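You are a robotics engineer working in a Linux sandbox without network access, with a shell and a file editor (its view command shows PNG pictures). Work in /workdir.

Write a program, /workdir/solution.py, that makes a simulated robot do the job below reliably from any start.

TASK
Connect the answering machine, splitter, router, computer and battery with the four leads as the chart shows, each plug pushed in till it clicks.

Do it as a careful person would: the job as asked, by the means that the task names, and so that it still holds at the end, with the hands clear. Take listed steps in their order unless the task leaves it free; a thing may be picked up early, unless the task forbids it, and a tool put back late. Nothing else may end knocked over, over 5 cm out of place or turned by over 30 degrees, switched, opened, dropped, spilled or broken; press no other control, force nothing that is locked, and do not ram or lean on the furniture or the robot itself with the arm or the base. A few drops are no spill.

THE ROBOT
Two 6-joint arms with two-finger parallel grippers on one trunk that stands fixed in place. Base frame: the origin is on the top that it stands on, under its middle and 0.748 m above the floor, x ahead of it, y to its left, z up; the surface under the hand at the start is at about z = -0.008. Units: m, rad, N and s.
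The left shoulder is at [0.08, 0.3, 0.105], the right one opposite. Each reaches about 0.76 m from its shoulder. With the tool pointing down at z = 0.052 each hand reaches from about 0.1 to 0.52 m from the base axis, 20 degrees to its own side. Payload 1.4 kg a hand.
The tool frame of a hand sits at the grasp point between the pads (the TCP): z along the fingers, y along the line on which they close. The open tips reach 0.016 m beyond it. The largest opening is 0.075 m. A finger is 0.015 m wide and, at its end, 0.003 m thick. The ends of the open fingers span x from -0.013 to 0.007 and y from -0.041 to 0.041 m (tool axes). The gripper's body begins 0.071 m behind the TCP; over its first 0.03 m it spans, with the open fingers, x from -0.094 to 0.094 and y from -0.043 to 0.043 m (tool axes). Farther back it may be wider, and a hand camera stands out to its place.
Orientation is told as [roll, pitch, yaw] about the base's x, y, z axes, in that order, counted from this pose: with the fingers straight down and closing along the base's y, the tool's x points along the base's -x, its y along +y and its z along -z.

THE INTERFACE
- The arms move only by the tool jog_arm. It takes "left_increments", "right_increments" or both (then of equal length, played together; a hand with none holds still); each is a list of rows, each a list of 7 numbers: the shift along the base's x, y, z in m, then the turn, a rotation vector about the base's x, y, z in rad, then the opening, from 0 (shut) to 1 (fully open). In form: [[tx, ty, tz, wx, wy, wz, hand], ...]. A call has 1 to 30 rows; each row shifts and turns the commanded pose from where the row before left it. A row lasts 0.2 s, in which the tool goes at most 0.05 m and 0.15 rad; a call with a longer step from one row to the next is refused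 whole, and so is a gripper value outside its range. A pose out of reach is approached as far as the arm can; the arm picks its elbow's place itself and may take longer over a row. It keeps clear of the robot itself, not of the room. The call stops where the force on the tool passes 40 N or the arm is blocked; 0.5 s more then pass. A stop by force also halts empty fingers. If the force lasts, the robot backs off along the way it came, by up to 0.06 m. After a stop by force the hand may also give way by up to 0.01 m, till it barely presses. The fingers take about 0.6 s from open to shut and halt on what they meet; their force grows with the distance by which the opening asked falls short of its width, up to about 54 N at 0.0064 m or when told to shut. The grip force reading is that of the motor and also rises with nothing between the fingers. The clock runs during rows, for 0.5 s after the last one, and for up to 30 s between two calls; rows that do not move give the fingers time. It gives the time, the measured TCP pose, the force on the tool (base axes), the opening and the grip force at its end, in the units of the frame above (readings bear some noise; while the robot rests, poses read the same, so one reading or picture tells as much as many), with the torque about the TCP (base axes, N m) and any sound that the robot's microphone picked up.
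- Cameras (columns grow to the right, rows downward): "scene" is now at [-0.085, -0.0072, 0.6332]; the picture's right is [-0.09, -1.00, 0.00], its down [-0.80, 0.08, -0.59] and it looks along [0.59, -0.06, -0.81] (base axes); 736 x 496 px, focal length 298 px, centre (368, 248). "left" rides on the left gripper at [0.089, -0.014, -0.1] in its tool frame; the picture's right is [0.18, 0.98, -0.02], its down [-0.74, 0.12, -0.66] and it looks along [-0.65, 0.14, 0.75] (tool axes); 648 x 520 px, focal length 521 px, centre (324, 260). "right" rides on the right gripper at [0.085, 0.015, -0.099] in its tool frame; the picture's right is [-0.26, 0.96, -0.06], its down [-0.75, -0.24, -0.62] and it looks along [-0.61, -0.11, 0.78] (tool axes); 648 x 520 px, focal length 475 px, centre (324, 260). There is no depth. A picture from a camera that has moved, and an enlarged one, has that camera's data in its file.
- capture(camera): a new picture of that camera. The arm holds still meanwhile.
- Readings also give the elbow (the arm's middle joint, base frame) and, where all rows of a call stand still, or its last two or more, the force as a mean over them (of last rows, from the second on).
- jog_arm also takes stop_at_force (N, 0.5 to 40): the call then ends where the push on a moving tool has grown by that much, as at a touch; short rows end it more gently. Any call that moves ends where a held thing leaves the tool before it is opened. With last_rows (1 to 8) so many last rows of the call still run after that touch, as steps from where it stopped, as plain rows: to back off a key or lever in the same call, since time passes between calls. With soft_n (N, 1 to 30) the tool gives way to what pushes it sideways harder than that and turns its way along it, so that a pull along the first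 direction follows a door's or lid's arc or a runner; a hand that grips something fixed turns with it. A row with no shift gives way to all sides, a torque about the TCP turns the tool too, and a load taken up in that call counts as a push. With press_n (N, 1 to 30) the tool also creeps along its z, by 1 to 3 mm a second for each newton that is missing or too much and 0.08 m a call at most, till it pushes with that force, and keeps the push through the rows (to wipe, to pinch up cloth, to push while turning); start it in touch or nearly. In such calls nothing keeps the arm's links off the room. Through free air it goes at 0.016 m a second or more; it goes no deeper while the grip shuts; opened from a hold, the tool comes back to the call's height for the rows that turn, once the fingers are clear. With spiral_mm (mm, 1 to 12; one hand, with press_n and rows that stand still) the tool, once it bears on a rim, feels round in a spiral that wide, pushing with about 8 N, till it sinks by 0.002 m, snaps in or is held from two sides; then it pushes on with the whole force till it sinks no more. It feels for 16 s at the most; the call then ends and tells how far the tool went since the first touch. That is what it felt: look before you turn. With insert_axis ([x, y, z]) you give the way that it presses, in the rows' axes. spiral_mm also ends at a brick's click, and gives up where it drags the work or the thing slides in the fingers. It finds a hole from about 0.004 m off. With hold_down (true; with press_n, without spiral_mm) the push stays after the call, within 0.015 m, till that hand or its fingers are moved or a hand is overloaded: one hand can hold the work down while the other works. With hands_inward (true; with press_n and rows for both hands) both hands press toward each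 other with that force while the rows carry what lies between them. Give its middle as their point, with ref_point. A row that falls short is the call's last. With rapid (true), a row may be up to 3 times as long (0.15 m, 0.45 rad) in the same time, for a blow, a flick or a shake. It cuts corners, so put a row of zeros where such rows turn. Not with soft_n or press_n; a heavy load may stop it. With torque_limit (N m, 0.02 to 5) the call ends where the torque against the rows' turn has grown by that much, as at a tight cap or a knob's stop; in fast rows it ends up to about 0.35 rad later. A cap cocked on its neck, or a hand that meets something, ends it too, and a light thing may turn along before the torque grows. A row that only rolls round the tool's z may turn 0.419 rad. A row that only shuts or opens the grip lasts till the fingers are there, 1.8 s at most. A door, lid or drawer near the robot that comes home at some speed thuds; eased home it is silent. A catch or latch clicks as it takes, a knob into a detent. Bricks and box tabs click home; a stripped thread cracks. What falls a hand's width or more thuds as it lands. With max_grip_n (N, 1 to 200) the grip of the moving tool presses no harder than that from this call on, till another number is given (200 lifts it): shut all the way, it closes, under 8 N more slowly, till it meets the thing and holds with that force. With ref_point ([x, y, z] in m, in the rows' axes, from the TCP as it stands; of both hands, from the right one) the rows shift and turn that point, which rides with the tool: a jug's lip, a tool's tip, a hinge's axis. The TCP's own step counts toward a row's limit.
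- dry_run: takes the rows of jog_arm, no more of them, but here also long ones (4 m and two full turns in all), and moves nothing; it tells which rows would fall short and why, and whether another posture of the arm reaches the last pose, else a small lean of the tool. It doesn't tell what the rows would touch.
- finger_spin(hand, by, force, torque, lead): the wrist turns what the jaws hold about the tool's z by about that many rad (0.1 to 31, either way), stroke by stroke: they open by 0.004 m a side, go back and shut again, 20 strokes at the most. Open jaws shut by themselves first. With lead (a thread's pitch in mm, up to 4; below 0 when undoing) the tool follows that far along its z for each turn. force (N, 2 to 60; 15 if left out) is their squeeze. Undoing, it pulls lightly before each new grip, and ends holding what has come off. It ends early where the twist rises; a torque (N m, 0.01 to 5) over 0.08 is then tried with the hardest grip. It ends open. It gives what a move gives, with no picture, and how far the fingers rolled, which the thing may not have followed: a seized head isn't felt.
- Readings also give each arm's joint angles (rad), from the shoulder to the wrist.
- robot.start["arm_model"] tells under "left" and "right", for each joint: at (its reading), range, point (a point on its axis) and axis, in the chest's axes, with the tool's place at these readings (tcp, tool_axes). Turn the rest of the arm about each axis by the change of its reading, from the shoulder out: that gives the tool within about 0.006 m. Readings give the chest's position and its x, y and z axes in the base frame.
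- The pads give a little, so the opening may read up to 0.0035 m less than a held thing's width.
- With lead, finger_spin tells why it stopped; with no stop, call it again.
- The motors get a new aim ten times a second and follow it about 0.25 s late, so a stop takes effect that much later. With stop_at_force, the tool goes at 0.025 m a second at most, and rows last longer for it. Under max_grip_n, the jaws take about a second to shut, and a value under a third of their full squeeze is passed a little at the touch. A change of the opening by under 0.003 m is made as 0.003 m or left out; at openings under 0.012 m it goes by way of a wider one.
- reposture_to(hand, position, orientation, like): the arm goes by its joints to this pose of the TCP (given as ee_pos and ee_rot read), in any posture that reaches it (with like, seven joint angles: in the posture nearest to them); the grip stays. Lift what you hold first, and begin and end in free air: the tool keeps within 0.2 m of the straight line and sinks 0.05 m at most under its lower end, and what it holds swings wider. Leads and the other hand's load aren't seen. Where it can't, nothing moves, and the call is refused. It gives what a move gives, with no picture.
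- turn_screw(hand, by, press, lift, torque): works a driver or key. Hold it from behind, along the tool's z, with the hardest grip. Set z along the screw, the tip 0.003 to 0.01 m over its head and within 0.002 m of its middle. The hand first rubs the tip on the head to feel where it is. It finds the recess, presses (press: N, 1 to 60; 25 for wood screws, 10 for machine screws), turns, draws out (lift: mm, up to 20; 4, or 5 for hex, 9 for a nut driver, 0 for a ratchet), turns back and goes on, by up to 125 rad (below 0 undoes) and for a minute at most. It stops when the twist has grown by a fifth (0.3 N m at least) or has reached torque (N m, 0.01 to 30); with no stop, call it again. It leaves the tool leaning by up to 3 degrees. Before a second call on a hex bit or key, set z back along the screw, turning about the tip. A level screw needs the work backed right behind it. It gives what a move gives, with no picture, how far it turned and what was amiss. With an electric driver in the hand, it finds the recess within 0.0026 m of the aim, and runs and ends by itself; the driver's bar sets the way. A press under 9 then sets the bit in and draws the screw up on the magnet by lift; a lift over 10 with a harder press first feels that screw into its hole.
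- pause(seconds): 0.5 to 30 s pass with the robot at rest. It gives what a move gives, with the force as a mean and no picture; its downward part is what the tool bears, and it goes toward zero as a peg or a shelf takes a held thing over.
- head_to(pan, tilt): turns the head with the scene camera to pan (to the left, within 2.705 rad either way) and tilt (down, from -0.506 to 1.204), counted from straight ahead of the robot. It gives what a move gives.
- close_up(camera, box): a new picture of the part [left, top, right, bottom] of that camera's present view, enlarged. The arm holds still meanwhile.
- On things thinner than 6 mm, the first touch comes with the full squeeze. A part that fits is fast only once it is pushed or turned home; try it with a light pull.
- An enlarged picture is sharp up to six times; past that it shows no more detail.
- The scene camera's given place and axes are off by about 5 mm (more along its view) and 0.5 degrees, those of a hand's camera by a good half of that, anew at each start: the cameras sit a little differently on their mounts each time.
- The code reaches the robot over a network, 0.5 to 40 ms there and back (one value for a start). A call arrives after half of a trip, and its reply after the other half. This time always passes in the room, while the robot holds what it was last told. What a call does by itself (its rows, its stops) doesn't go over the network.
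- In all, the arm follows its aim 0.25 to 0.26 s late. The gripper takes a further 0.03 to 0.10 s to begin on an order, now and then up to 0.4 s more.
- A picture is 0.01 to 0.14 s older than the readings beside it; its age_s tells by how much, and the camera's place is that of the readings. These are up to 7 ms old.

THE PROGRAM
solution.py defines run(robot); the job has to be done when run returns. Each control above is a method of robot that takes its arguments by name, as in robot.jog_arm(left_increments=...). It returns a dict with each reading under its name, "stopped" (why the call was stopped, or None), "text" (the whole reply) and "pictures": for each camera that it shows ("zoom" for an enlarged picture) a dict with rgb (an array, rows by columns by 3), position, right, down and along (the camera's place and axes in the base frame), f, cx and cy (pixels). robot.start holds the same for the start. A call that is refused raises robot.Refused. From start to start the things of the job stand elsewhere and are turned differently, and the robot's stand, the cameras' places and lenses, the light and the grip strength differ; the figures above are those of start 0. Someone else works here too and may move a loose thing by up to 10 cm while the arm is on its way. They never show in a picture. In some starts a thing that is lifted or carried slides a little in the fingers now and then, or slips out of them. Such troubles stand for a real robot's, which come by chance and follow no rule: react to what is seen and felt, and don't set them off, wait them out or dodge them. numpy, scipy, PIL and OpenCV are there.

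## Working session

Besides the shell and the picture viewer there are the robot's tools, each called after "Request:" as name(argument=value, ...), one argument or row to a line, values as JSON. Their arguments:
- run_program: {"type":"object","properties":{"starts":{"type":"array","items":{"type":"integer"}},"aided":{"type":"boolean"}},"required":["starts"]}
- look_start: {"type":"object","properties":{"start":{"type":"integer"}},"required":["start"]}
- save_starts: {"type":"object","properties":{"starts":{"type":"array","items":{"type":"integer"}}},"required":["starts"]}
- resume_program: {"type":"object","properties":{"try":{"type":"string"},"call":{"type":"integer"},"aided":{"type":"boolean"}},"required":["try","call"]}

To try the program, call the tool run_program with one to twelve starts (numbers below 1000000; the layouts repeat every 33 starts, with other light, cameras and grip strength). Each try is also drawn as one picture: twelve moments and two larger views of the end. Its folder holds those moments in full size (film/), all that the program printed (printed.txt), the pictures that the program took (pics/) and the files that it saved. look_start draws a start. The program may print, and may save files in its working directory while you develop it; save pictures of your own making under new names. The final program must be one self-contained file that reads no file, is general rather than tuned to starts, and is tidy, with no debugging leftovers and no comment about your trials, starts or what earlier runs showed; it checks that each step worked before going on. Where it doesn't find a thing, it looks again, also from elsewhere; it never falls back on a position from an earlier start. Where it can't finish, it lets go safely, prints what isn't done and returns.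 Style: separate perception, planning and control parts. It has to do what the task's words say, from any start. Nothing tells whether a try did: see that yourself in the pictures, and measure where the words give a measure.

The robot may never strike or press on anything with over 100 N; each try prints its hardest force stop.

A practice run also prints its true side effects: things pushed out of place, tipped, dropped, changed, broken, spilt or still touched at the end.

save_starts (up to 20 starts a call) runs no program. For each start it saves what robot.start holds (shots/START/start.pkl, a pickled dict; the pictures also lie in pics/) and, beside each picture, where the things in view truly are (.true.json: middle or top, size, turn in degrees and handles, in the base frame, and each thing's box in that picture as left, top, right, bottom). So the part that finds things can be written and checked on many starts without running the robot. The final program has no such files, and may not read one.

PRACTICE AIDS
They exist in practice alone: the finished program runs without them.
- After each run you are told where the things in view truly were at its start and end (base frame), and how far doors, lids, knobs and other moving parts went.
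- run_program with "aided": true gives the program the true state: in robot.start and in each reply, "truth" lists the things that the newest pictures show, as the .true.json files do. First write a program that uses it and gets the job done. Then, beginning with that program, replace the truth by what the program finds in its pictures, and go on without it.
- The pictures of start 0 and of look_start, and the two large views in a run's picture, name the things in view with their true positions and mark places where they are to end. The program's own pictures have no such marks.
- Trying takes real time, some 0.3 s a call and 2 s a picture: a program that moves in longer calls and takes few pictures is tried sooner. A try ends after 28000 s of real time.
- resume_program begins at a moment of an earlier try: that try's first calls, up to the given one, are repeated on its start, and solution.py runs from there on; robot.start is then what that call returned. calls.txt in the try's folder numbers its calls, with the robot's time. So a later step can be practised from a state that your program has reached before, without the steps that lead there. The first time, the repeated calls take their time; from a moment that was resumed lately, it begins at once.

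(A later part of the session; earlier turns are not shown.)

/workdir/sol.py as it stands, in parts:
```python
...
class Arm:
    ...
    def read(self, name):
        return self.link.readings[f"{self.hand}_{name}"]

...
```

View /workdir/tmp/t.png

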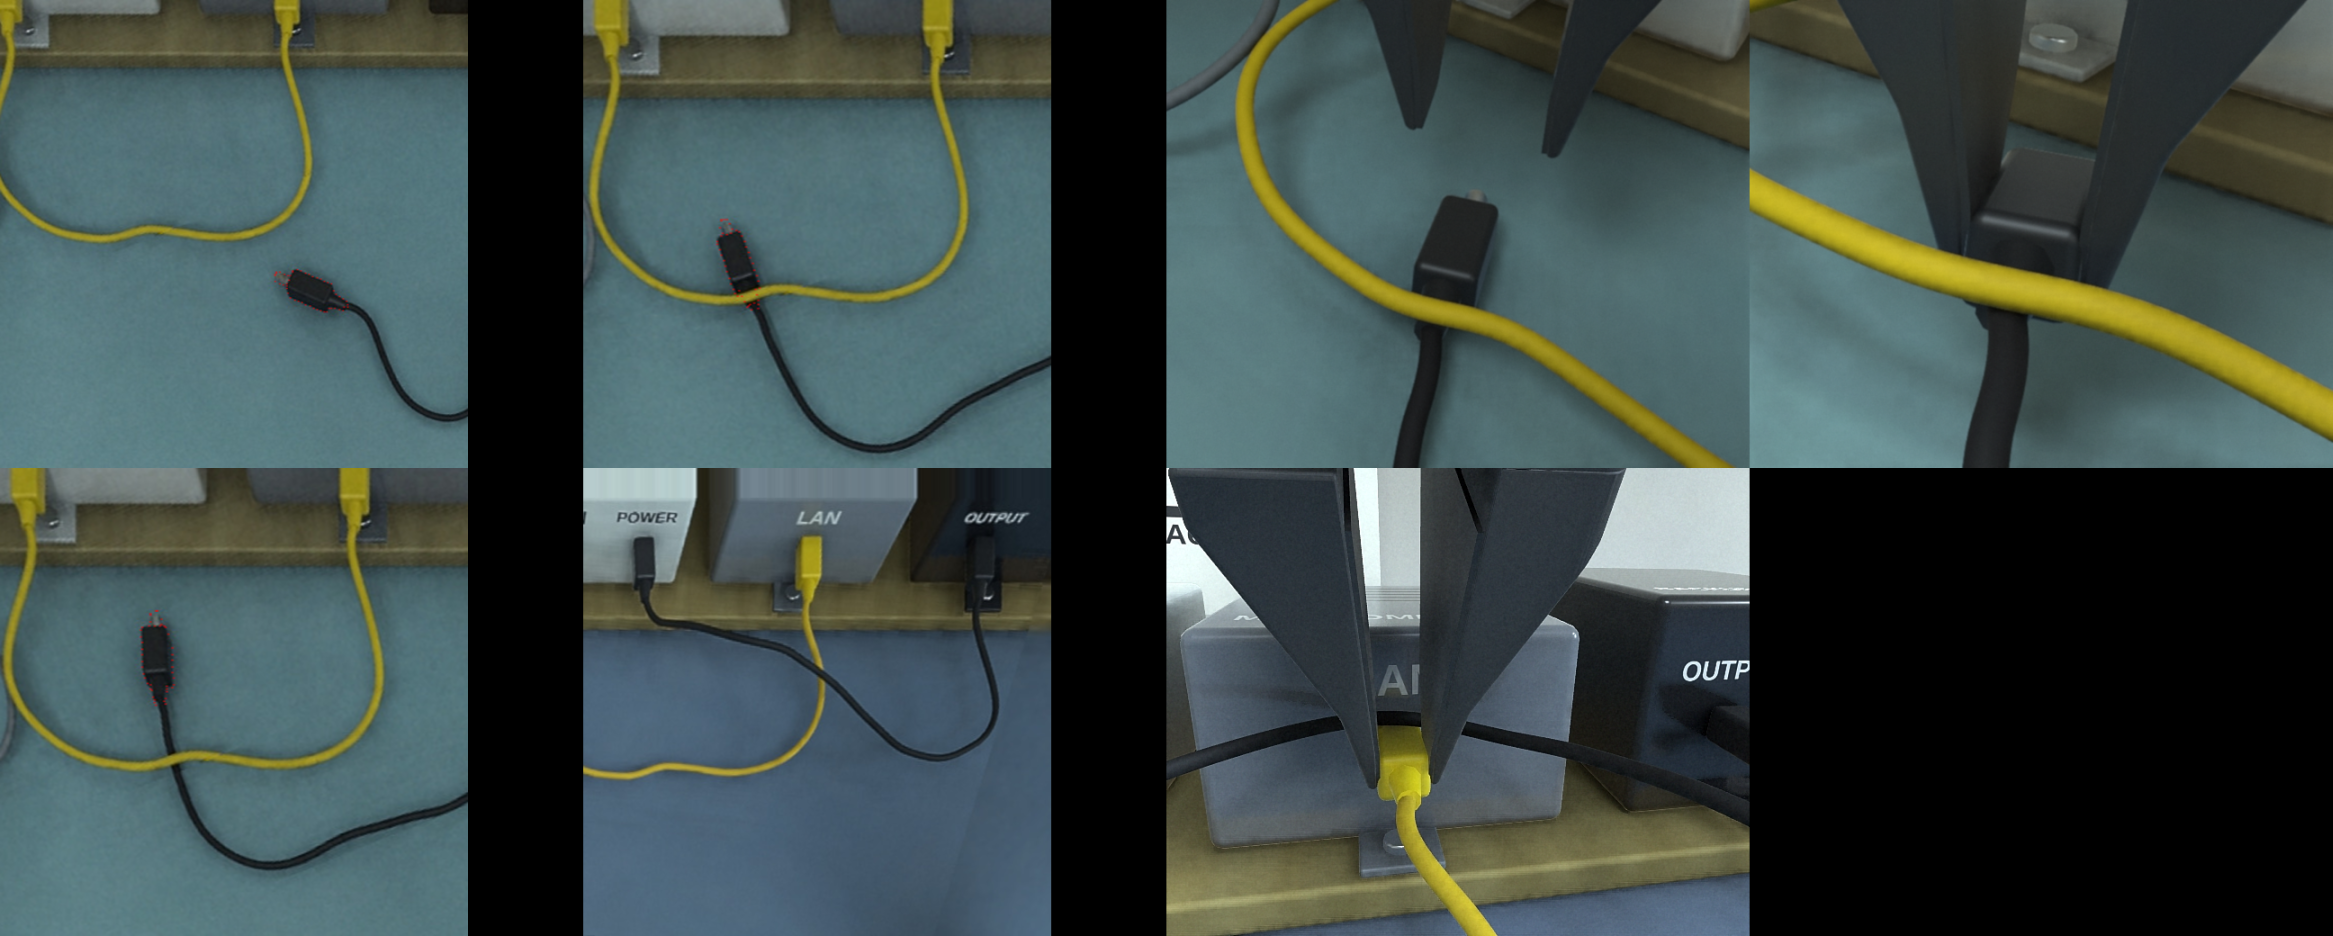

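```bash
cd /workdir && sed -n '1,85p;125,310p' src/6_plan.py
```

```text
# ======================================================================================
# Planning: grips, routes and the order of work
# ======================================================================================

JAW_GAP = 0.021
OPEN_HAND = gripper_shape(JAW_GAP)
LOW_ROUTE, HIGH_ROUTE = 0.08, 0.13
SOCKET_APPROACH = 0.012
FINGER_ENDS = grid((-0.008, 0.007), (-JAW_GAP / 2, JAW_GAP / 2), [0.016])
TUG = 0.07
MOST_DRY_RUNS = 60
Step = namedtuple("Step", "arm plug socket grip")
Tug = namedtuple("Tug", "arm start end")


def grip_pose(lean, behind, yaw=0.0, roll=0.0):
    """The tool in a plug's frame: fingertips level with its underside, behind its shoulder."""
    tool = frame(turn=(roll, 0, 0)) @ tool_pose((0, 0, 0), lean, yaw)
    tips = transform(tool, FINGER_ENDS)
    x, y, z = tips.mean(axis=0)
    rise = -PLUG_HEIGHT / 2 - tips[:, 2].min()
    return frame((-behind - x, -y - (z + rise) * np.tan(roll), rise)) @ tool


# Only a hand that leans forward keeps off the devices at a socket.  With the other grips a plug
# is first laid where it can be taken like that.
PLUGGING_GRIPS = [grip_pose(0.5, 0.0165), grip_pose(0.42, 0.020), grip_pose(0.6, 0.0145)]
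SHIFTING_GRIPS = ([grip_pose(lean, 0.014, yaw)
                   for lean, yaw in grid((0.25, 0.0, 0.5, -0.25, -0.5), (0.0, np.pi))]
                  + [grip_pose(lean, 0.014, yaw, roll)
                     for lean, yaw, roll in grid((0.3, 0.0), (0.0, np.pi), (-0.35, 0.35))]
                  + [grip_pose(0.72, 0.02)])
CORD_GRIPS = [grip_pose(0.0, 0.0, yaw) for yaw in (0.0, np.pi)]


def hand_points():
    """Points on the edges of the gripper and its camera, in the tool frame."""
    parts = OPEN_HAND.solids[:-1] + [
        box((-0.094, 0.007), (-0.05, 0.05), (-0.11, -0.06)),
        box((0.075, 0.11), (-0.03, 0.03), (-0.125, -0.09))]
    ends = np.concatenate([solid.corners[solid.ends] for solid in parts])
    return np.linspace(ends[:, 0], ends[:, 1], 12).reshape(-1, 3)


HAND_POINTS = hand_points()


def room_for_hand(tool):
    """The hand's distance from the panel."""
    points = transform(tool, HAND_POINTS)
    near = points[(points[:, 0] > BOARD[0][0] - 0.03) & (points[:, 2] < 0.12)]
    return PANEL.clearance(near).min(initial=0.03)


def palm_height(tool):
    """How far the hand's body and camera are above the leads on the table."""
    return transform(tool, HAND_POINTS[HAND_POINTS[:, 2] < -0.05])[:, 2].min() - 0.02


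def hand_fits(tool, margin=0.0):
    return palm_height(tool) > 0 and room_for_hand(tool) > margin


def above(tool, floor):
    """The tool raised, if need be, till its fingertips are clear of a floor."""
    return raised(tool, max(0.0, floor - transform(tool, FINGER_ENDS)[:, 2].min()))


def eased(tool, margin):
    """The tool, raised a little if its fingertips would meet the board's top; or None."""
    over_board = transform(tool, FINGER_ENDS)[:, 2].min() > 0.006
    for rise in (0.0, 2 * MM, 4 * MM) if over_board else (0.0,):
        if hand_fits(raised(tool, rise), margin):
            return raised(tool, rise)
    return None


def grasp_on(arm, lead, plug, grip):
    """The tool's pose to take a plug, following its tilt as far as there is room; or None."""
    roll, pitch = tilt(plug)
    if abs(roll) > 60 * DEG:
        roll -= np.sign(roll) * np.pi / 2
    floor = min(transform(plug, solid.corners)[:, 2].min() for solid in PLUGS[lead].solids)
    for share in (1.0, 0.5, 0.0):
        aimed_at = tilted(plug, share * np.clip(roll, -0.42, 0.42), share * pitch)
    """A plug with its tip that far before a socket."""
    return mouth(socket) @ frame((-socket.kind.length - gap, 0, 0))


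def tail(plug):
    return transform(plug, (-PLUG_LENGTH - BOOT_LENGTH - 0.02, 0, 0))


def suits(hold, socket, margin):
    """Whether a hand that holds a plug like that faces the socket and has room there."""
    home = mouth(socket) @ inverse(hold)
    lean, yaw, _ = attitude(home)
    return lean > 0.35 and abs(yaw) < 0.5 and hand_fits(home, margin)


def can_plug(arm, hold, socket, via=()):
    """Whether an arm gets a plug, held like that, home in a socket."""
    home, before = mouth(socket) @ inverse(hold), facing(socket, SOCKET_APPROACH) @ inverse(hold)
    return (suits(hold, socket, -1.5 * MM) and arm.reaches(home) and arm.reaches(before)
            and arm.can_visit(*via, before))


def pair_up(plugs, sockets):
    """Give a lead's loose plugs its free sockets, so that its ends don't cross."""
    nearest = [(plug, min(sockets, key=lambda socket: apart(plug.pose, mouth(socket))))
               for plug in plugs]
    half_in = [(plug, socket) for plug, socket in nearest if apart(plug.pose, mouth(socket)) < 0.02]
    if half_in or len(plugs) < 2:
        return half_in or nearest
    leftward = (plugs[0].pose + plugs[1].pose)[:3, 1] + (0, 1, 0)
    return list(zip(sorted(plugs, key=lambda plug: leftward @ tail(plug.pose)),
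                    sorted(sockets, key=lambda socket: socket.y)))


def leads_at(plug, points):
    """At which of some points around a plug a lead shows."""
    survey, places = plug.survey, transform(plug.pose, points)
    own = PLUGS[plug.lead].hides(transform(inverse(plug.pose), survey.eye), points, 2 * MM)
    on_table = (places[:, 0] < BOARD[0][0] - 0.007) & (places[:, 2] < PLUG_HEIGHT)
    return survey.at(survey.clutter, places) & ~own & on_table


def crowding(plug):
    """How much lies where the fingers come down beside a plug."""
    sides = (-0.014, -0.012, -0.01, 0.01, 0.012, 0.014)
    return leads_at(plug, grid(np.linspace(-0.028, -0.002, 14), sides, [0])).mean()


def is_covered(plug):
    """Whether a lead may run across a plug's front."""
    return leads_at(plug, np.c_[circle(72) * (0.026, 0.017), np.zeros(72)]).sum() > 2


def snags(tool, plugged):
    """How far the hand would reach into the plugs that are home, and their leads' stiff ends."""
    points = grid(np.arange(-0.05, 0, 0.004), [socket.y for socket in plugged], [SOCKET_HEIGHT])
    local = transform(inverse(tool), points.reshape(-1, 3))
    return 0.008 - OPEN_HAND.clearance(local).min(initial=0.008)


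def harm(plug, socket, other):
    """How much a plug's lead, once it is in a socket, buries or drags another plug."""
    x, y, _ = (other.pose @ PLUG_MIDDLE)[:3, 3]
    ys = [end.y for end in CHART[plug.lead]]
    under_arch = 2 * np.exp(-((y - socket.y) / 0.045) ** 2) * np.clip((x + 0.13) / 0.06, 0, 1)
    if other.lead == plug.lead:
        return under_arch + 2 * np.linalg.norm(tail(other.pose) - tail(mouth(socket)))
    in_loop = x > -0.18 and min(ys) - 0.03 < y < max(ys) + 0.03
    return under_arch + in_loop * (0.3 + 0.5 * np.exp(-((x + 0.125) / 0.03) ** 2))


def drawbacks(pairs):
    """What speaks against going on with each plug, if the others follow in their best order."""
    harms = [[harm(plug, socket, other) for other, _ in pairs] for plug, socket in pairs]

    @cache
    def total(first, waiting):
        rest = waiting - {first}
        return sum(harms[first][k] for k in rest) + min((total(k, rest) for k in rest), default=0)

    return [total(k, frozenset(range(len(pairs)))) + 6 * crowding(plug) - 4 * hangs(plug.pose)
            + 4 * max(0.0, 1.35 - plug.quality)
            + 0.3 * sum(other.lead == plug.lead for other, _ in pairs)
            for k, (plug, _) in enumerate(pairs)]


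def cheapest_first(options):
    """The choices out of some pairs of cost and choice."""
    return [choice for _, choice in sorted(options, key=lambda option: option[0])]


def tries_at(plug, steps):
    """Those of some steps that found a plug where it still lies."""
    return [step for step in steps if apart(step.plug.pose, plug.pose) < 0.012]


def is_stuck(plug, steps):
    return not hangs(plug.pose) and len(tries_at(plug, steps)) >= (2 if plug.quality > SURE else 1)


def next_step(arms, plugs, free, earlier):
    """The best plug, socket, hand and grip to go on with; or None."""
    pairs = [pair for lead, sockets in CHART.items()
             for pair in pair_up([plug for plug in plugs if plug.lead == lead],
                                 [socket for socket in sockets if socket in free])]
    options = []
    for (plug, socket), drawback in zip(pairs, drawbacks(pairs)):
        failed = tries_at(plug, earlier)
        for arm, (rank, grip) in itertools.product(
                arms, enumerate(PLUGGING_GRIPS + SHIFTING_GRIPS)):
            direct = rank < len(PLUGGING_GRIPS)
            again = sum(2 + (step.arm is arm) * (0.2 + (step.grip is grip)) for step in failed)
            cost = (drawback + again + 0.03 * rank + 0.8 * (not direct)
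                    + 200 * snags(level(plug.pose) @ grip, set(SOCKETS) - free)
                    + 0.5 * np.linalg.norm(mouth(socket)[:3, 3] - arm.foot))
            options.append((cost, (direct, Step(arm, plug, socket, grip))))
    for direct, step in cheapest_first(options):
        arm, grasp = step.arm, eased(level(step.plug.pose) @ step.grip, MM)
        if grasp is not None and arm.reaches(grasp) and arm.reaches(lookout(grasp)):
            via = lookout(grasp), grasp
            if (can_plug(arm, inverse(step.grip), step.socket, via) if direct
                    else arm.can_visit(*via)):
                return step
    return None


def stays_slack(lead, plugged, start, end, reach):
    """Whether a point of a lead may go from a start to an end without pulling at a socket."""
    anchors = [tail(mouth(socket)) for socket in CHART[lead] if socket in plugged]
    return all(np.linalg.norm(end - anchor) < max(reach, np.linalg.norm(start - anchor))
               for anchor in anchors)


def resting_place(step, hold, way):
    """The tool's pose to lay a held plug down, as nearly before its socket as may be; or None.

    A plug that is held on its side is tipped over, to the left or right as `way` says, so far
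    that it settles upright.
    """
    arm, survey, was = step.arm, step.plug.survey, step.plug.pose
    roll, pitch = tilt(step.grip @ hold)
    hold = inverse(step.grip) @ tilted(step.grip @ hold, way * 58 * DEG * (abs(roll) > 45 * DEG),
                                       pitch)
    others = survey.clutter & ~ndimage.binary_dilation(survey.colours[step.plug.lead], iterations=3)
    plot = grid(np.linspace(-0.045, 0.015, 13), np.linspace(-0.018, 0.018, 10), [-0.003])
    ideal = lying(-0.052, step.socket.y, 0.0)
    options = []
    for x, y, yaw in grid(np.arange(-0.045, -0.3, -0.015), np.arange(-0.3, 0.31, 0.015),
                          np.arange(-120, 121, 20) * DEG):
        plug = lying(x, step.socket.y + y, yaw)
        if stays_slack(step.plug.lead, arm.plugged, tail(was), tail(plug), 0.23):
            options.append((apart(plug, ideal) + 0.4 * apart(plug, was) + 0.1 * abs(yaw)
                            + survey.at(others, transform(plug, plot)).mean(), plug))
    tools = (above(plug @ inverse(hold), 0.0) for plug in cheapest_first(options))
    tools = (raised(tool, max(0.0, -palm_height(tool)) + MM) for tool in tools)
    tools = (tool for tool in tools if arm.reaches(tool) and hand_fits(tool, 0.003))
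    return next(filter(arm.can_visit, itertools.islice(tools, MOST_DRY_RUNS)), None)


def next_tug(arms, plug, plugged):
    """Where to pinch a plug's cord and drag it, to draw the plug into the open; or None."""
    place = (plug.pose @ PLUG_MIDDLE)[:3, 3]
    options = []
    for stretch, way in itertools.product(plug.survey.stretches(plug.lead), TUG * circle()):
        start, end = stretch[:3, 3], stretch[:3, 3] + (*way, 0)
        near, far = np.linalg.norm(start - place), np.linalg.norm(end - place)
        if (-0.25 < end[0] < -0.1 and far - near > TUG / 3
                and stays_slack(plug.lead, plugged, start, end, 0.12)):
            for arm, grip in itertools.product(arms, CORD_GRIPS):
                pinch = lying(*start[:2], heading(stretch)) @ grip
                options.append((1.3 * near - far, Tug(arm, pinch, frame((*way, 0)) @ pinch)))
    tugs = (tug for tug in cheapest_first(options)
            if all(hand_fits(tool, 0.003) and not snags(tool, plugged) and tug.arm.reaches(tool)
                   for tool in (tug.start, tug.end)))
    return next((tug for tug in itertools.islice(tugs, MOST_DRY_RUNS)
                 if tug.arm.can_visit(tug.start, tug.end)), None)


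def stand_by(arm, swing, radius, table):
    """The hand raised and swung outward, but not beyond the table's top or the devices."""
    def place(angle, reach):
        return transform(frame(arm.foot * (1, 1, 0), (0, 0, angle)), (reach, 0, HIGH_ROUTE))

    angle = ahead = heading(arm.base)
    for farther in ahead + arm.side * np.linspace(0, swing, 12):
        if swing > 0 and table.clearance(place(farther, radius + 0.08)) > 0.02:
```

```bash
cd /workdir && python3 - <<'EOF'
import ast,re,collections
src=open('sol.py').read(); t=ast.parse(src)
words=collections.Counter(re.findall(r'[A-Za-z_]\w*',src))
names=set()
for n in ast.walk(t):
    if isinstance(n,(ast.FunctionDef,ast.ClassDef)): names.add(n.name)
for n in t.body:
    if isinstance(n,ast.Assign):
        names|={x.id for tg in n.targets for x in ast.walk(tg) if isinstance(x,ast.Name)}
used=collections.Counter()
for n in ast.walk(t):
    if isinstance(n,ast.Name) and isinstance(n.ctx,ast.Load): used[n.id]+=1
    if isinstance(n,ast.Attribute): used[n.attr]+=1
print('unused',[n for n in names if not used[n]])
import builtins,symtable
top=symtable.symtable(src,'sol','exec'); G={s.get_name() for s in top.get_symbols() if s.is_assigned() or s.is_imported() or s.is_namespace()}
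def walk(tb):
    for s in tb.get_symbols():
        if s.is_global() and s.is_referenced() and s.get_name() not in G and not hasattr(builtins,s.get_name()): print('undefined',tb.get_name(),s.get_name())
    for c in tb.get_children(): walk(c)
walk(top)
for f in ast.walk(t):
    if isinstance(f,ast.FunctionDef):
        st={n.id for n in ast.walk(f) if isinstance(n,ast.Name) and isinstance(n.ctx,ast.Store)}|{a.arg for a in f.args.args}
        ld={n.id for n in ast.walk(f) if isinstance(n,ast.Name) and isinstance(n.ctx,ast.Load)}
        if st-ld-{'_','self'}: print('unused local',f.name,st-ld-{'_','self'})
        if st&G: print('shadows',f.name,st&G)
EOF
grep -n '#' sol.py | grep -v '=====' | cut -c1-130; wc -l sol.py; awk 'length>100' sol.py
```

```text
unused ['run', '__init__']
shadows mouth {'socket'}
shadows on_front {'socket'}
shadows hole_loops {'socket'}
shadows socket_loops {'socket'}
shadows panel_shape {'socket'}
shadows lying {'yaw'}
shadows tilted {'roll'}
shadows plugs_in {'socket'}
shadows guess_panel {'yaw'}
shadows off_colour {'lead'}
shadows odd_poses {'roll'}
shadows tool_pose {'roll', 'yaw', 'lean'}
shadows attitude {'roll', 'yaw'}
shadows grip_pose {'roll', 'yaw', 'lean'}
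shadows grasp_on {'lead', 'roll'}
shadows sweep {'roll', 'yaw', 'lean'}
shadows lookout {'yaw', 'lean'}
shadows facing {'socket'}
shadows suits {'socket', 'yaw', 'lean'}
shadows can_plug {'socket'}
shadows pair_up {'socket'}
shadows snags {'socket'}
shadows harm {'socket'}
shadows drawbacks {'socket'}
shadows next_step {'lead', 'pair', 'socket'}
shadows stays_slack {'lead', 'socket'}
shadows resting_place {'roll', 'yaw'}
shadows calibrate {'yaw', 'lean'}
shadows run {'lead', 'pair', 'socket'}
shadows colours {'lead'}
shadows likeness {'lead'}
shadows guesses {'lead', 'yaw'}
shadows refine {'lead'}
shadows on_board {'lead'}
shadows loose_plugs {'lead'}
shadows stretches {'lead', 'yaw'}
shadows hidden_plug {'lead', 'socket'}
shadows plug_in {'lead', 'socket'}
shadows pose_read {'roll', 'yaw'}
shadows fit_plug {'lead'}
shadows __init__ {'socket'}
shadows take {'roll'}
shadows survey {'lead', 'socket'}
shadows check_sockets {'lead', 'socket'}
shadows take_stock {'lead'}
shadows forget {'lead'}
shadows draw_out {'lead', 'socket'}
shadows wanted {'lead'}
shadows missing {'lead'}
17:# Geometry
181:# Shapes of the things
183:# Panel frame: origin on the table under the middle of the devices' fronts, x into the
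184:# sockets, z up.  Plug frame: origin where nose and body meet, x along the nose, z up.
214:# The labels' letters: advance and pen strokes (x, y, x, y, ...) in hundredths of an em.
342:    # Each wedge is given by its two ends: z, least and most x, inner and outer y, in mm.
364:# Perception: fitting shapes to pictures
557:# Perception: the panel and the leads, from the head
603:# The neutral leads: their range of brightness, and that brightness plus the contrast of a plug's
604:# body to its nose.
609:# The qualities of a sighting from which it may be a plug, and from which it surely is one.
815:            # The shaded flank of a white cord looks grey, too.
883:# Planning: the arms' reach
979:        # The joints' offsets turn the hand far more than they shift it.
1017:# Planning: grips, routes and the order of work
1040:# Only a hand that leans forward keeps off the devices at a socket.  With the other grips a plug
1041:# is first laid where it can be taken like that.
1334:# Control: one arm with its camera
1554:# Control: taking a plug and pushing it home
1619:# Where a hand looks at the panel from: x, how far inward of its own side, lean and inward yaw.
1879:# The job
1883:# Where a hand waits while the head looks: its swing outward and its distance from its foot.
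2041 sol.py
```

```bash
cd /workdir && cmp sol.py solution.py && echo same && wc -l solution.py && grep -n "def release\|def drag_cord\|def is_stuck\|def tail\|def forget" -A4 solution.py
```

```text
same
2041 solution.py
1144:def tail(plug):
1145-    return transform(plug, (-PLUG_LENGTH - BOOT_LENGTH - 0.02, 0, 0))
1146-
1147-
1148-def suits(hold, socket, margin):
--
1236:def is_stuck(plug, steps):
1237-    return not hangs(plug.pose) and len(tries_at(plug, steps)) >= (2 if plug.quality > SURE else 1)
1238-
1239-
1240-def next_step(arms, plugs, free, earlier):
--
1601:    def release(self):
1602-        self.press(self.stage * (1, 1, 1, 0, 0, 0))
1603-        self.arm.follow([difference(self.arm.pose_read, self.aimed) / 3] * 3)
1604-
1605-
--
1655:def release(arm):
1656-    if arm.asked_opening == 0:
1657-        arm.grip(max(JAW_GAP, arm.read("opening") + 0.006))
1658-        arm.move(arm.pose @ frame((0, 0, -0.025)))
1659-
--
1661:def drag_cord(arm, start, end):
1662-    open_over(arm, start)
1663-    arm.settle(raised(start, HOVER), MM)
1664-    arm.settle(raised(start, -2 * MM), MM)
1665-    try:
--
1979:    def forget(self, lead):
1980-        self.loose = [plug for plug in self.loose if plug.lead != lead]
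1981-
1982-    def carry_out(self, step):
1983-        self.steps.append(step._replace(plug=step.plug._replace(survey=None)))
```

```bash
cd /workdir && sed -n 1,520p solution.py
```

```text
"""Connect five devices with four leads, as their wiring chart shows.

Parts: geometry, shapes of the things, perception, planning, control, and the job itself.
Poses are 4 x 4 matrices, twists are (shift, turn) 6-vectors; units are m, rad, N and s.
"""
import itertools
from collections import namedtuple
from functools import cache, cached_property

import cv2
import numpy as np
from scipy import ndimage
from scipy.spatial import ConvexHull
from scipy.spatial.transform import Rotation

# ======================================================================================
# Geometry
# ======================================================================================

MM = 0.001
DEG = np.pi / 180


def frame(place=(0, 0, 0), turn=(0, 0, 0)):
    """The pose at a place, turned by a rotation vector or matrix."""
    pose = np.eye(4)
    turn = np.asarray(turn, float)
    pose[:3, :3] = turn if turn.ndim == 2 else cv2.Rodrigues(turn)[0]
    pose[:3, 3] = place
    return pose


def inverse(pose):
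    return frame(-pose[:3, :3].T @ pose[:3, 3], pose[:3, :3].T)


def transform(pose, points):
    return np.asarray(points) @ pose[:3, :3].T + pose[:3, 3]


def raised(pose, height):
    return frame((0, 0, height)) @ pose


def heading(pose):
    return np.arctan2(pose[1, 0], pose[0, 0])


def wrap(angle):
    return (angle + np.pi) % (2 * np.pi) - np.pi


def unit(vectors):
    return vectors / np.maximum(np.linalg.norm(vectors, axis=-1, keepdims=True), 1e-12)


def difference(goal, pose):
    """The shift and the turn on the spot that take a pose to a goal."""
    turn = Rotation.from_matrix(goal[:3, :3] @ pose[:3, :3].T).as_rotvec()
    return np.r_[goal[:3, 3] - pose[:3, 3], turn]


def stepped(pose, step):
    """The pose after a shift and a turn on the spot."""
    return frame(pose[:3, 3] + step[:3], frame(turn=step[3:])[:3, :3] @ pose[:3, :3])


def divided(step, shift, turn):
    """A step as equal parts, none of which shifts or turns by more than given."""
    count = 1 + int(max(np.linalg.norm(step[:3]) / shift, np.linalg.norm(step[3:]) / turn))
    return [step / count] * count


def screw(twist):
    """The motion that a twist makes."""
    shift, turn = twist[:3], twist[3:]
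    swing = np.cross(turn, shift)
    return frame(shift + swing / 2 + np.cross(turn, swing) / 6, turn)


def twists(pose, shifts=1.0, turns=1.0):
    """Six twists (columns): shifts along and turns about the axes of a pose, of given sizes."""
    axes = pose[:3, :3]
    basis = np.block([[axes, np.cross(pose[:3, 3], axes.T).T], [np.zeros((3, 3)), axes]])
    return basis * np.r_[np.broadcast_to(shifts, 3), np.broadcast_to(turns, 3)]


def grid(*axes):
    return np.array(list(itertools.product(*axes)), float)


class Solid:
    """A convex body."""

    def __init__(self, corners):
        self.corners = np.asarray(corners, float)
        hull = ConvexHull(self.corners)
        self.faces = hull.equations
        self.planes = np.unique(hull.equations.round(6), axis=0)
        ridges = [(face, other, *np.delete(hull.simplices[face], k))
                  for face, others in enumerate(hull.neighbors)
                  for k, other in enumerate(others) if face < other]
        self.sides, self.ends = np.hsplit(np.array(ridges), 2)
        self.sharp = np.prod(self.faces[self.sides, :3], axis=1).sum(axis=1) < 0.5

    def lines(self, eye):
        """The outline and the sharp ridges that an eye sees, as pairs of points."""
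        seen = (self.faces @ np.r_[eye, 1] > 0)[self.sides].sum(axis=1)
        return self.corners[self.ends[(seen == 1) | (seen == 2) & self.sharp]]

    def clearance(self, points):
        """How far points lie outside the body, at least."""
        return (points @ self.planes[:, :3].T + self.planes[:, 3]).max(axis=-1)

    def hides(self, eye, points, margin=-0.1 * MM):
        """Which points the body, grown by a margin, hides from an eye."""
        rate = (points - eye) @ self.planes[:, :3].T + 1e-15
        crossing = (margin - self.planes @ np.r_[eye, 1]) / rate
        enter = np.where(rate < 0, crossing, 0).max(axis=1)
        leave = np.where(rate > 0, crossing, 1).min(axis=1)
        return enter < leave


def box(xs, ys, zs, radius=0.0):
    """A box with the given extents and rounded edges."""
    corners = grid(xs, ys, zs)
    if not radius:
        return Solid(corners)
    outward = np.sign(corners - corners.mean(axis=0))[:, None]
    octant = unit(np.array([p for p in grid(*[range(4)] * 3) if p.sum() == 3]))
    return Solid((corners[:, None] + radius * outward * (octant - 1)).reshape(-1, 3))


def circle(count=16):
    angles = np.arange(count) * 2 * np.pi / count
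    return np.c_[np.cos(angles), np.sin(angles)]


BALL = unit(grid(*[(-1, 0, 1)] * 3))


def cone(xs, radii):
    """A round body along x."""
    return Solid([(x, *(radius * p)) for x, radius in zip(xs, radii) for p in circle()])


class Shape:
    """A thing to look for: convex bodies, and printed loops with the dark side on their left."""

    def __init__(self, solids, loops=()):
        self.solids = list(solids)
        marks = [np.stack([loop, np.roll(loop, -1, axis=0)], axis=1) for loop in loops]
        self.marks = np.concatenate(marks + [np.zeros((0, 2, 3))])
        normals = [unit(np.cross(mark[:, 0], mark[:, 1]).sum(axis=0)) for mark in marks]
        self.normals = np.repeat(normals, list(map(len, marks)), axis=0).reshape(-1, 3)

    def hides(self, eye, points, margin=-0.1 * MM):
        hidden = np.zeros(len(points), bool)
        for solid in self.solids:
            hidden |= solid.hides(eye, points, margin)
        return hidden

    def clearance(self, points):
        return np.min([solid.clearance(points) for solid in self.solids], axis=0)

    def edges(self, eye, spacing):
        """Points on the edges, that angle apart: places, directions, and which are printed."""
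        marks = self.marks[np.abs((unit(self.marks[:, 0] - eye) * self.normals).sum(axis=1)) > 0.25]
        lines = np.concatenate([marks] + [solid.lines(eye) for solid in self.solids])
        rays = unit(lines - eye)
        span = np.linalg.norm(rays[:, 1] - rays[:, 0], axis=1) + 1e-12
        total = np.cumsum(span)
        at = np.arange(spacing / 2, total[-1], spacing)
        line = np.searchsorted(total, at)
        along = lines[line, 1] - lines[line, 0]
        points = lines[line, 1] - along * ((total[line] - at) / span[line])[:, None]
        return points, unit(along), line < len(marks)


# ======================================================================================
# Shapes of the things
# ======================================================================================
# Panel frame: origin on the table under the middle of the devices' fronts, x into the
# sockets, z up.  Plug frame: origin where nose and body meet, x along the nose, z up.

Device = namedtuple("Device", "middle width depth top shade vents")
Socket = namedtuple("Socket", "device label y kind")
Kind = namedtuple("Kind", "length nose hole round")

BOARD = ((-0.022, 0.134), (-0.3714, 0.3714), (0.0005, 0.012))
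DEVICES = {
    "answering machine": Device(0.276, 0.140, 0.115, 0.078, 0.25, None),
    "splitter": Device(0.1355, 0.0952, 0.070, 0.078, 0.9, None),
    "router": Device(-0.0121, 0.1554, 0.115, 0.078, 1.0, (0.058, 0.00985, 0.056)),
    "computer": Device(-0.1677, 0.1102, 0.110, 0.078, 0.55, (0.0553, 0.00945, 0.0397)),
    "battery": Device(-0.2961, 0.0996, 0.120, 0.0868, 0.15, None),
}
PHONE = Kind(0.011, (0.0096, 0.0064), (0.0110, 0.0077), False)
NETWORK = Kind(0.011, (0.0117, 0.0079), (0.0131, 0.0090), False)
POWER = Kind(0.009, (0.0055, 0.0055), (0.0065, 0.0065), True)
SOCKET_FRONT, SOCKET_HEIGHT, SOCKET_RIM = -0.0007, 0.046, 0.0009
CHART = {
    "white": (Socket("answering machine", "LINE", 0.2560, PHONE),
              Socket("splitter", "PHONE", 0.1578, PHONE)),
    "grey": (Socket("splitter", "MODEM", 0.1136, PHONE),
             Socket("router", "DSL", 0.0380, PHONE)),
    "yellow": (Socket("router", "LAN", -0.0121, NETWORK),
               Socket("computer", "LAN", -0.1676, NETWORK)),
    "black": (Socket("router", "POWER", -0.0622, POWER),
              Socket("battery", "OUTPUT", -0.2760, POWER)),
}
SOCKETS = [socket for pair in CHART.values() for socket in pair]

# The labels' letters: advance and pen strokes (x, y, x, y, ...) in hundredths of an em.
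LETTERS = {
    "A": (72, (10, 6, 36, 63, 63, 6), (20, 23, 52, 23)),
    "D": (72, (14, 6, 14, 63, 35, 63, 54, 55, 61, 35, 54, 14, 35, 6, 14, 6)),
    "E": (67, (54, 63, 14, 63, 14, 6, 56, 6), (14, 35, 51, 35)),
    "H": (72, (14, 6, 14, 63), (58, 6, 58, 63), (14, 35, 58, 35)),
    "I": (28, (14, 6, 14, 63)),
    "L": (61, (14, 63, 14, 6, 51, 6)),
    "M": (83, (13, 6, 13, 63, 19, 63, 42, 6, 64, 63, 70, 63, 70, 6)),
    "N": (72, (13, 6, 13, 63, 17, 63, 55, 6, 59, 6, 59, 63)),
    "O": (78, (39, 5, 19, 13, 11, 35, 19, 56, 39, 64, 59, 56, 66, 35, 59, 13, 39, 5)),
    "P": (67, (14, 6, 14, 63, 40, 63, 52, 59, 56, 47, 52, 35, 40, 30, 14, 30)),
    "R": (72, (14, 6, 14, 63, 43, 63, 55, 59, 59, 48, 54, 36, 43, 32, 14, 32), (43, 32, 60, 6)),
    "S": (67, (53, 53, 47, 62, 33, 64, 19, 61, 13, 50, 19, 41, 47, 30, 55, 20, 49, 8, 33, 5,
               18, 8, 10, 17)),
    "T": (61, (8, 63, 53, 63), (31, 63, 31, 6)),
    "U": (72, (13, 63, 13, 25, 19, 10, 36, 5, 52, 10, 59, 25, 59, 63)),
    "W": (94, (8, 63, 25, 6, 47, 63, 69, 6, 86, 63)),
}
LABEL_RISE, LABEL_EM, LABEL_WIDTH = 0.0177, 0.0128, 0.036
SQUARE = np.array([(-1, -1), (1, -1), (1, 1), (-1, 1)], float)


def label_loops(text):
    """The outlines of a label about its middle (right, up), with the ink on their left."""
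    ink, cursor = np.zeros((100, 100 * len(text)), np.uint8), 10
    for letter in text:
        advance, *strokes = LETTERS[letter]
        cv2.polylines(ink, [np.reshape(s, (-1, 2)) + (cursor, 15) for s in strokes], False, 1)
        cursor += advance
    ink = cv2.dilate(ink, np.ones((11, 15), np.uint8))
    left, low, width, height = cv2.boundingRect(ink)
    middle = (left + (width - 1) / 2, low + (height - 1) / 2)
    scale = min(LABEL_EM / 100, LABEL_WIDTH / (width - 1))
    outlines, _ = cv2.findContours(ink, cv2.RETR_LIST, cv2.CHAIN_APPROX_NONE)
    return [(cv2.approxPolyDP(o, 1.0, True)[::-1, 0] - middle) * scale for o in outlines]


def mouth(socket):
    """The socket's mouth in the panel frame; a plug that is home has this pose."""
    return frame((SOCKET_FRONT, socket.y, SOCKET_HEIGHT))


def on_front(socket, loops):
    return [transform(mouth(socket), loop @ [(0, -1, 0), (0, 0, 1)]) for loop in loops]


def hole_loops(socket):
    """The hole and, on a dark device, its light rim."""
    form = circle() if socket.kind.round else SQUARE
    half = np.array(socket.kind.hole) / 2
    loops = [form * half]
    if DEVICES[socket.device].shade < 0.4:
        loops.append(form[::-1] * (half + SOCKET_RIM))
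    return on_front(socket, loops)


def socket_loops(socket):
    """The hole and its label."""
    way = 1 if DEVICES[socket.device].shade > 0.7 else -1
    label = [loop[::way] + (0, LABEL_RISE) for loop in label_loops(socket.label)]
    return hole_loops(socket) + on_front(socket, label)


def device_box(device, radius=0.0):
    sides = (device.middle - device.width / 2, device.middle + device.width / 2)
    return box((0, device.depth), sides, (0.0125, device.top), radius)


def panel_shape():
    solids = [box(*BOARD, 0.002)]
    loops = [loop for socket in SOCKETS for loop in socket_loops(socket)]
    for device in DEVICES.values():
        tab = (device.middle - 0.012, device.middle + 0.012)
        solids += [device_box(device, 0.0028), box((-0.0183, 0.004), tab, (0.012, 0.0147), 0.0005)]
        if device.vents:
            first, pitch, reach = device.vents
            loops += [np.c_[SQUARE * (0.002, reach) + (first + k * pitch, device.middle),
                            [device.top] * 4] for k in range(5)]
    return Shape(solids, loops)


PLUG_LENGTH, PLUG_WIDTH, PLUG_HEIGHT, BOOT_LENGTH = 0.026, 0.013, 0.012, 0.010
PLUG_MIDDLE = frame((-PLUG_LENGTH / 2, 0, 0))


def apart(plug, other):
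    """The distance between two plugs' middles."""
    return np.linalg.norm(((plug - other) @ PLUG_MIDDLE)[:3, 3])


def lying(x, y, yaw):
    return frame((x, y, PLUG_HEIGHT / 2), (0, 0, yaw))


def tilt(plug):
    """A plug's roll about its own axis, and its pitch."""
    return np.arctan2(plug[2, 1], plug[2, 2]), -np.arcsin(np.clip(plug[2, 0], -1, 1))


def tilted(plug, roll, pitch):
    """A plug with the same middle and heading, but with this roll and pitch."""
    turn = Rotation.from_euler("xyz", (roll, pitch, heading(plug))).as_matrix()
    return frame((plug @ PLUG_MIDDLE)[:3, 3], turn) @ inverse(PLUG_MIDDLE)


def level(plug):
    return tilted(plug, 0.0, 0.0)


def hangs(plug):
    """Whether a plug is up at the sockets."""
    return plug[2, 3] > 0.03


def plug_shape(kind):
    both = np.array([-0.5, 0.5])
    body = box((-PLUG_LENGTH, 0), both * PLUG_WIDTH, both * PLUG_HEIGHT, 0.002)
    boot = cone((-PLUG_LENGTH - BOOT_LENGTH, MM - PLUG_LENGTH), (0.0028, 0.0042))
    if kind.round:
        nose = cone((0, kind.length), [kind.nose[0] / 2] * 2)
    else:
        nose = box((0, kind.length), both * kind.nose[0], both * kind.nose[1])
    return Shape([body, nose, boot])


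def gripper_shape(opening):
    """The fingers and the gripper's body, in the tool frame."""
    # Each wedge is given by its two ends: z, least and most x, inner and outer y, in mm.
    wedges = (((13.6, -6.0, 5.3, -0.2, 2.7), (-60, -79.8, 3.9, 2.5, 16.8)),
              ((-2.2, -14.6, 5.0, 3.0, 4.0), (-60, -57.8, 4.4, 6.0, 27.9)))
    solids = [Solid([(x * MM, side * (opening / 2 + y * MM), end[0] * MM)
                     for end in wedge for x in end[1:3] for y in end[3:]])
              for side in (1, -1) for wedge in wedges]
    for solid in solids:
        solid.sharp[:] = False
    return Shape(solids + [box((-0.094, 0.007), (-0.066, 0.066), (-0.11, -0.056))])


def plugs_in(sockets):
    """The bodies of plugs that are home in some sockets."""
    body = grid((-PLUG_LENGTH, 0), (-0.5, 0.5), (-0.5, 0.5)) * (1, PLUG_WIDTH, PLUG_HEIGHT)
    return Shape(Solid(transform(mouth(socket), body)) for socket in sockets)


PANEL = panel_shape()
PLUGS = {lead: plug_shape(pair[0].kind) for lead, pair in CHART.items()}


# ======================================================================================
# Perception: fitting shapes to pictures
# ======================================================================================

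DIRECTIONS = 16
Outline = namedtuple("Outline", "pixels normals printed flow")
Fit = namedtuple("Fit", "pose offset information support count score")


def best_fit(fits):
    return max(fits, key=lambda fit: fit.score)


class View:
    """A picture with its camera (x right, y down, z along)."""

    def __init__(self, rgb, focal, centre, stated):
        self.rgb, self.focal, self.centre, self.stated = rgb, focal, centre, stated
        self.size = np.array(rgb.shape[1::-1])
        self.lens = np.c_[np.eye(3, 2) * focal, [*centre, 1]]

    @classmethod
    def of(cls, picture):
        left, _, right = np.linalg.svd(np.c_[picture["right"], picture["down"], picture["along"]])
        return cls(np.asarray(picture["rgb"], np.float32), picture["f"],
                   np.array([picture["cx"], picture["cy"]]) - 0.5,
                   frame(picture["position"], left @ right))

    def around(self, pixel, reach):
        left, top = np.clip(pixel - reach, 0, self.size - 2 * reach).astype(int)
        return View(self.rgb[top:top + 2 * reach, left:left + 2 * reach], self.focal,
                    self.centre - (left, top), self.stated)

    def project(self, points):
        return self.centre + self.focal * points[..., :2] / np.maximum(points[..., 2:], 1e-4)

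    def rays(self, pixels):
        return np.c_[(pixels - self.centre) / self.focal, np.ones(len(pixels))]

    def shows(self, pixels, border=3):
        return np.all((pixels >= border) & (pixels <= self.size - 1 - border), axis=-1)

    @staticmethod
    def sample(image, pixels):
        return cv2.remap(image, pixels.astype(np.float32), None, cv2.INTER_LINEAR,
                         borderMode=cv2.BORDER_REPLICATE)

    @cached_property
    def channels(self):
        """Brightness and two opponent colours."""
        mix = np.float32([[0.33, 0.45, 0.22], [0.45, 0.0, -0.45], [-0.22, 0.44, -0.22]])
        return cv2.GaussianBlur(self.rgb @ mix.T, (0, 0), 0.9)

    @cached_property
    def slopes(self):
        return [cv2.Scharr(self.channels, -1, *d, scale=1 / 32) for d in ((1, 0), (0, 1))]

    @cached_property
    def faintest(self):
        """The least slope that counts as an edge, well above the picture's grain."""
        return max(1.0, 3.2 * np.median(np.hypot(*self.slopes)[::4, ::4, 0]))

    @cached_property
    def edge_distances(self):
        """Distance to the next edge, by the direction it brightens in; then either way round."""
        strongest = np.hypot(*self.slopes).argmax(axis=2)[..., None]
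        dx, dy = (np.take_along_axis(slope, strongest, 2)[..., 0] for slope in self.slopes)
        edges = cv2.Canny(np.int16(dx * 64), np.int16(dy * 64), 64 * self.faintest,
                          110 * self.faintest, L2gradient=True)
        rows, columns = np.nonzero(edges)
        angles = np.arctan2(dy[rows, columns], dx[rows, columns])
        maps = []
        for k in range(DIRECTIONS):
            alike = np.abs(wrap(angles - k * 2 * np.pi / DIRECTIONS)) < 22 * DEG
            free = np.ones(edges.shape, np.uint8)
            free[rows[alike], columns[alike]] = 0
            maps.append(np.uint8(np.minimum(cv2.distanceTransform(free, cv2.DIST_L2, 3), 63) * 4))
        maps = np.array(maps)
        return np.concatenate([maps, np.minimum(maps, np.roll(maps, DIRECTIONS // 2, axis=0))])


class Matcher:
    """Finds a shape's pose in a camera's frame, near a guess.

    The columns of `spread` are twists, one standard deviation long, by which the guess may be
    off.  `covers` lists what may stand in the way, as (shape, pose, margin).
    """

    def __init__(self, view, shape, guess, spread, covers=(), spacing=3.0):
        self.view, self.shape, self.guess, self.spread = view, shape, guess, spread
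        self.covers, self.spacing = covers, spacing

    def pose(self, offset):
        return screw(self.spread @ offset) @ self.guess

    def outline(self, offset):
        """The edges in sight, and how their pixels flow as the offset changes."""
        view, pose = self.view, self.pose(offset)
        eye = inverse(pose)[:3, 3]
        local, along, printed = self.shape.edges(eye, self.spacing / view.focal)
        points = transform(pose, local)
        seen = np.flatnonzero(view.shows(view.project(points)))
        seen = seen[~self.shape.hides(eye, local[seen])]
        for shape, where, margin in self.covers:
            back = inverse(where)
            seen = seen[~shape.hides(back[:3, 3], transform(back, points[seen]), margin)]
        points, along = points[seen], along[seen] @ pose[:3, :3].T
        pixels = view.project(points)
        ahead = unit(view.project(points + 1e-5 * along) - pixels)
        motion = self.spread[:3].T + np.cross(self.spread[3:].T, points[:, None])
        flow = (view.project(points[:, None] + 1e-3 * motion) - pixels[:, None]) / 1e-3
        return Outline(pixels, ahead[:, ::-1] * (-1, 1), printed[seen], flow)

    def agreement(self, outline, steps, tolerance):
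        """For each step from the outline's offset, how well each of its points meets an edge."""
        pixels = np.tensordot(np.float32(steps), np.float32(outline.flow), (1, 1))
        pixels += np.float32(outline.pixels + 0.5)
        inside = np.clip(pixels, 0, np.float32(self.view.size - 1), out=pixels).astype(np.int16)
        angles = np.arctan2(outline.normals[:, 1], outline.normals[:, 0])
        layer = np.rint(angles * DIRECTIONS / (2 * np.pi)).astype(int) % DIRECTIONS
        layer += DIRECTIONS * ~outline.printed
        worth = np.float32(np.exp(-0.5 * (np.arange(256) / 4 / tolerance) ** 2))
        return worth[self.view.edge_distances[layer, inside[..., 1], inside[..., 0]]]

    def search(self, outline, count):
        """Promising offsets, from a swarm that gathers where the edges agree."""
        outline = Outline(*(part[::len(part) // 300 + 1] for part in outline))
        metric = np.einsum("nik,njk->ij", outline.flow, outline.flow) / len(outline.flow)
        sizes, modes = np.linalg.eigh(metric)
        sizes = np.sqrt(np.maximum(sizes, 1e-9))
        random = np.random.default_rng(0)
        tolerance = np.clip(sizes[-1] / 3, 2.0, 9.0)
        number = int(np.clip(20 * np.prod(1 + 1.5 * sizes / tolerance), 300, 6000))
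        swarm = random.normal(size=(number, len(sizes))) * 1.3
        while True:
            worth = self.agreement(outline, swarm, tolerance).mean(axis=1)
            swarm = swarm[np.argsort(0.004 * (swarm ** 2).sum(axis=1) - worth)]
            leaders = []
            while len(swarm) and len(leaders) < 10:
                leaders.append(swarm[0])
                distances = np.linalg.norm((swarm - swarm[0]) @ modes * sizes, axis=1)
                swarm = swarm[distances > 1.5 * tolerance + 1]
            if tolerance < 1.8:
                return leaders[:count]
            stir = random.normal(size=(100, len(sizes))) * np.minimum(0.6 * tolerance / sizes, 0.7)
            stir[0] = 0
            swarm = (np.array(leaders)[:, None] + stir @ modes.T).reshape(-1, len(sizes))
            tolerance *= 0.75

    def gaps(self, outline, reach):
        """How far along each normal the likeliest edge lies, and whether there is one."""
        view = self.view
        steps = np.arange(-reach - 0.5, reach + 0.6, 0.5)
        pixels = outline.pixels[:, None] + steps[:, None] * outline.normals[:, None]
        across = sum(view.sample(slope, pixels) * outline.normals[:, k, None, None]
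                     for k, slope in enumerate(view.slopes))
        slope = np.where(outline.printed[:, None], across[..., 0], np.linalg.norm(across, axis=2))
        before, middle, after = slope[:, :-2], slope[:, 1:-1], slope[:, 2:]
```

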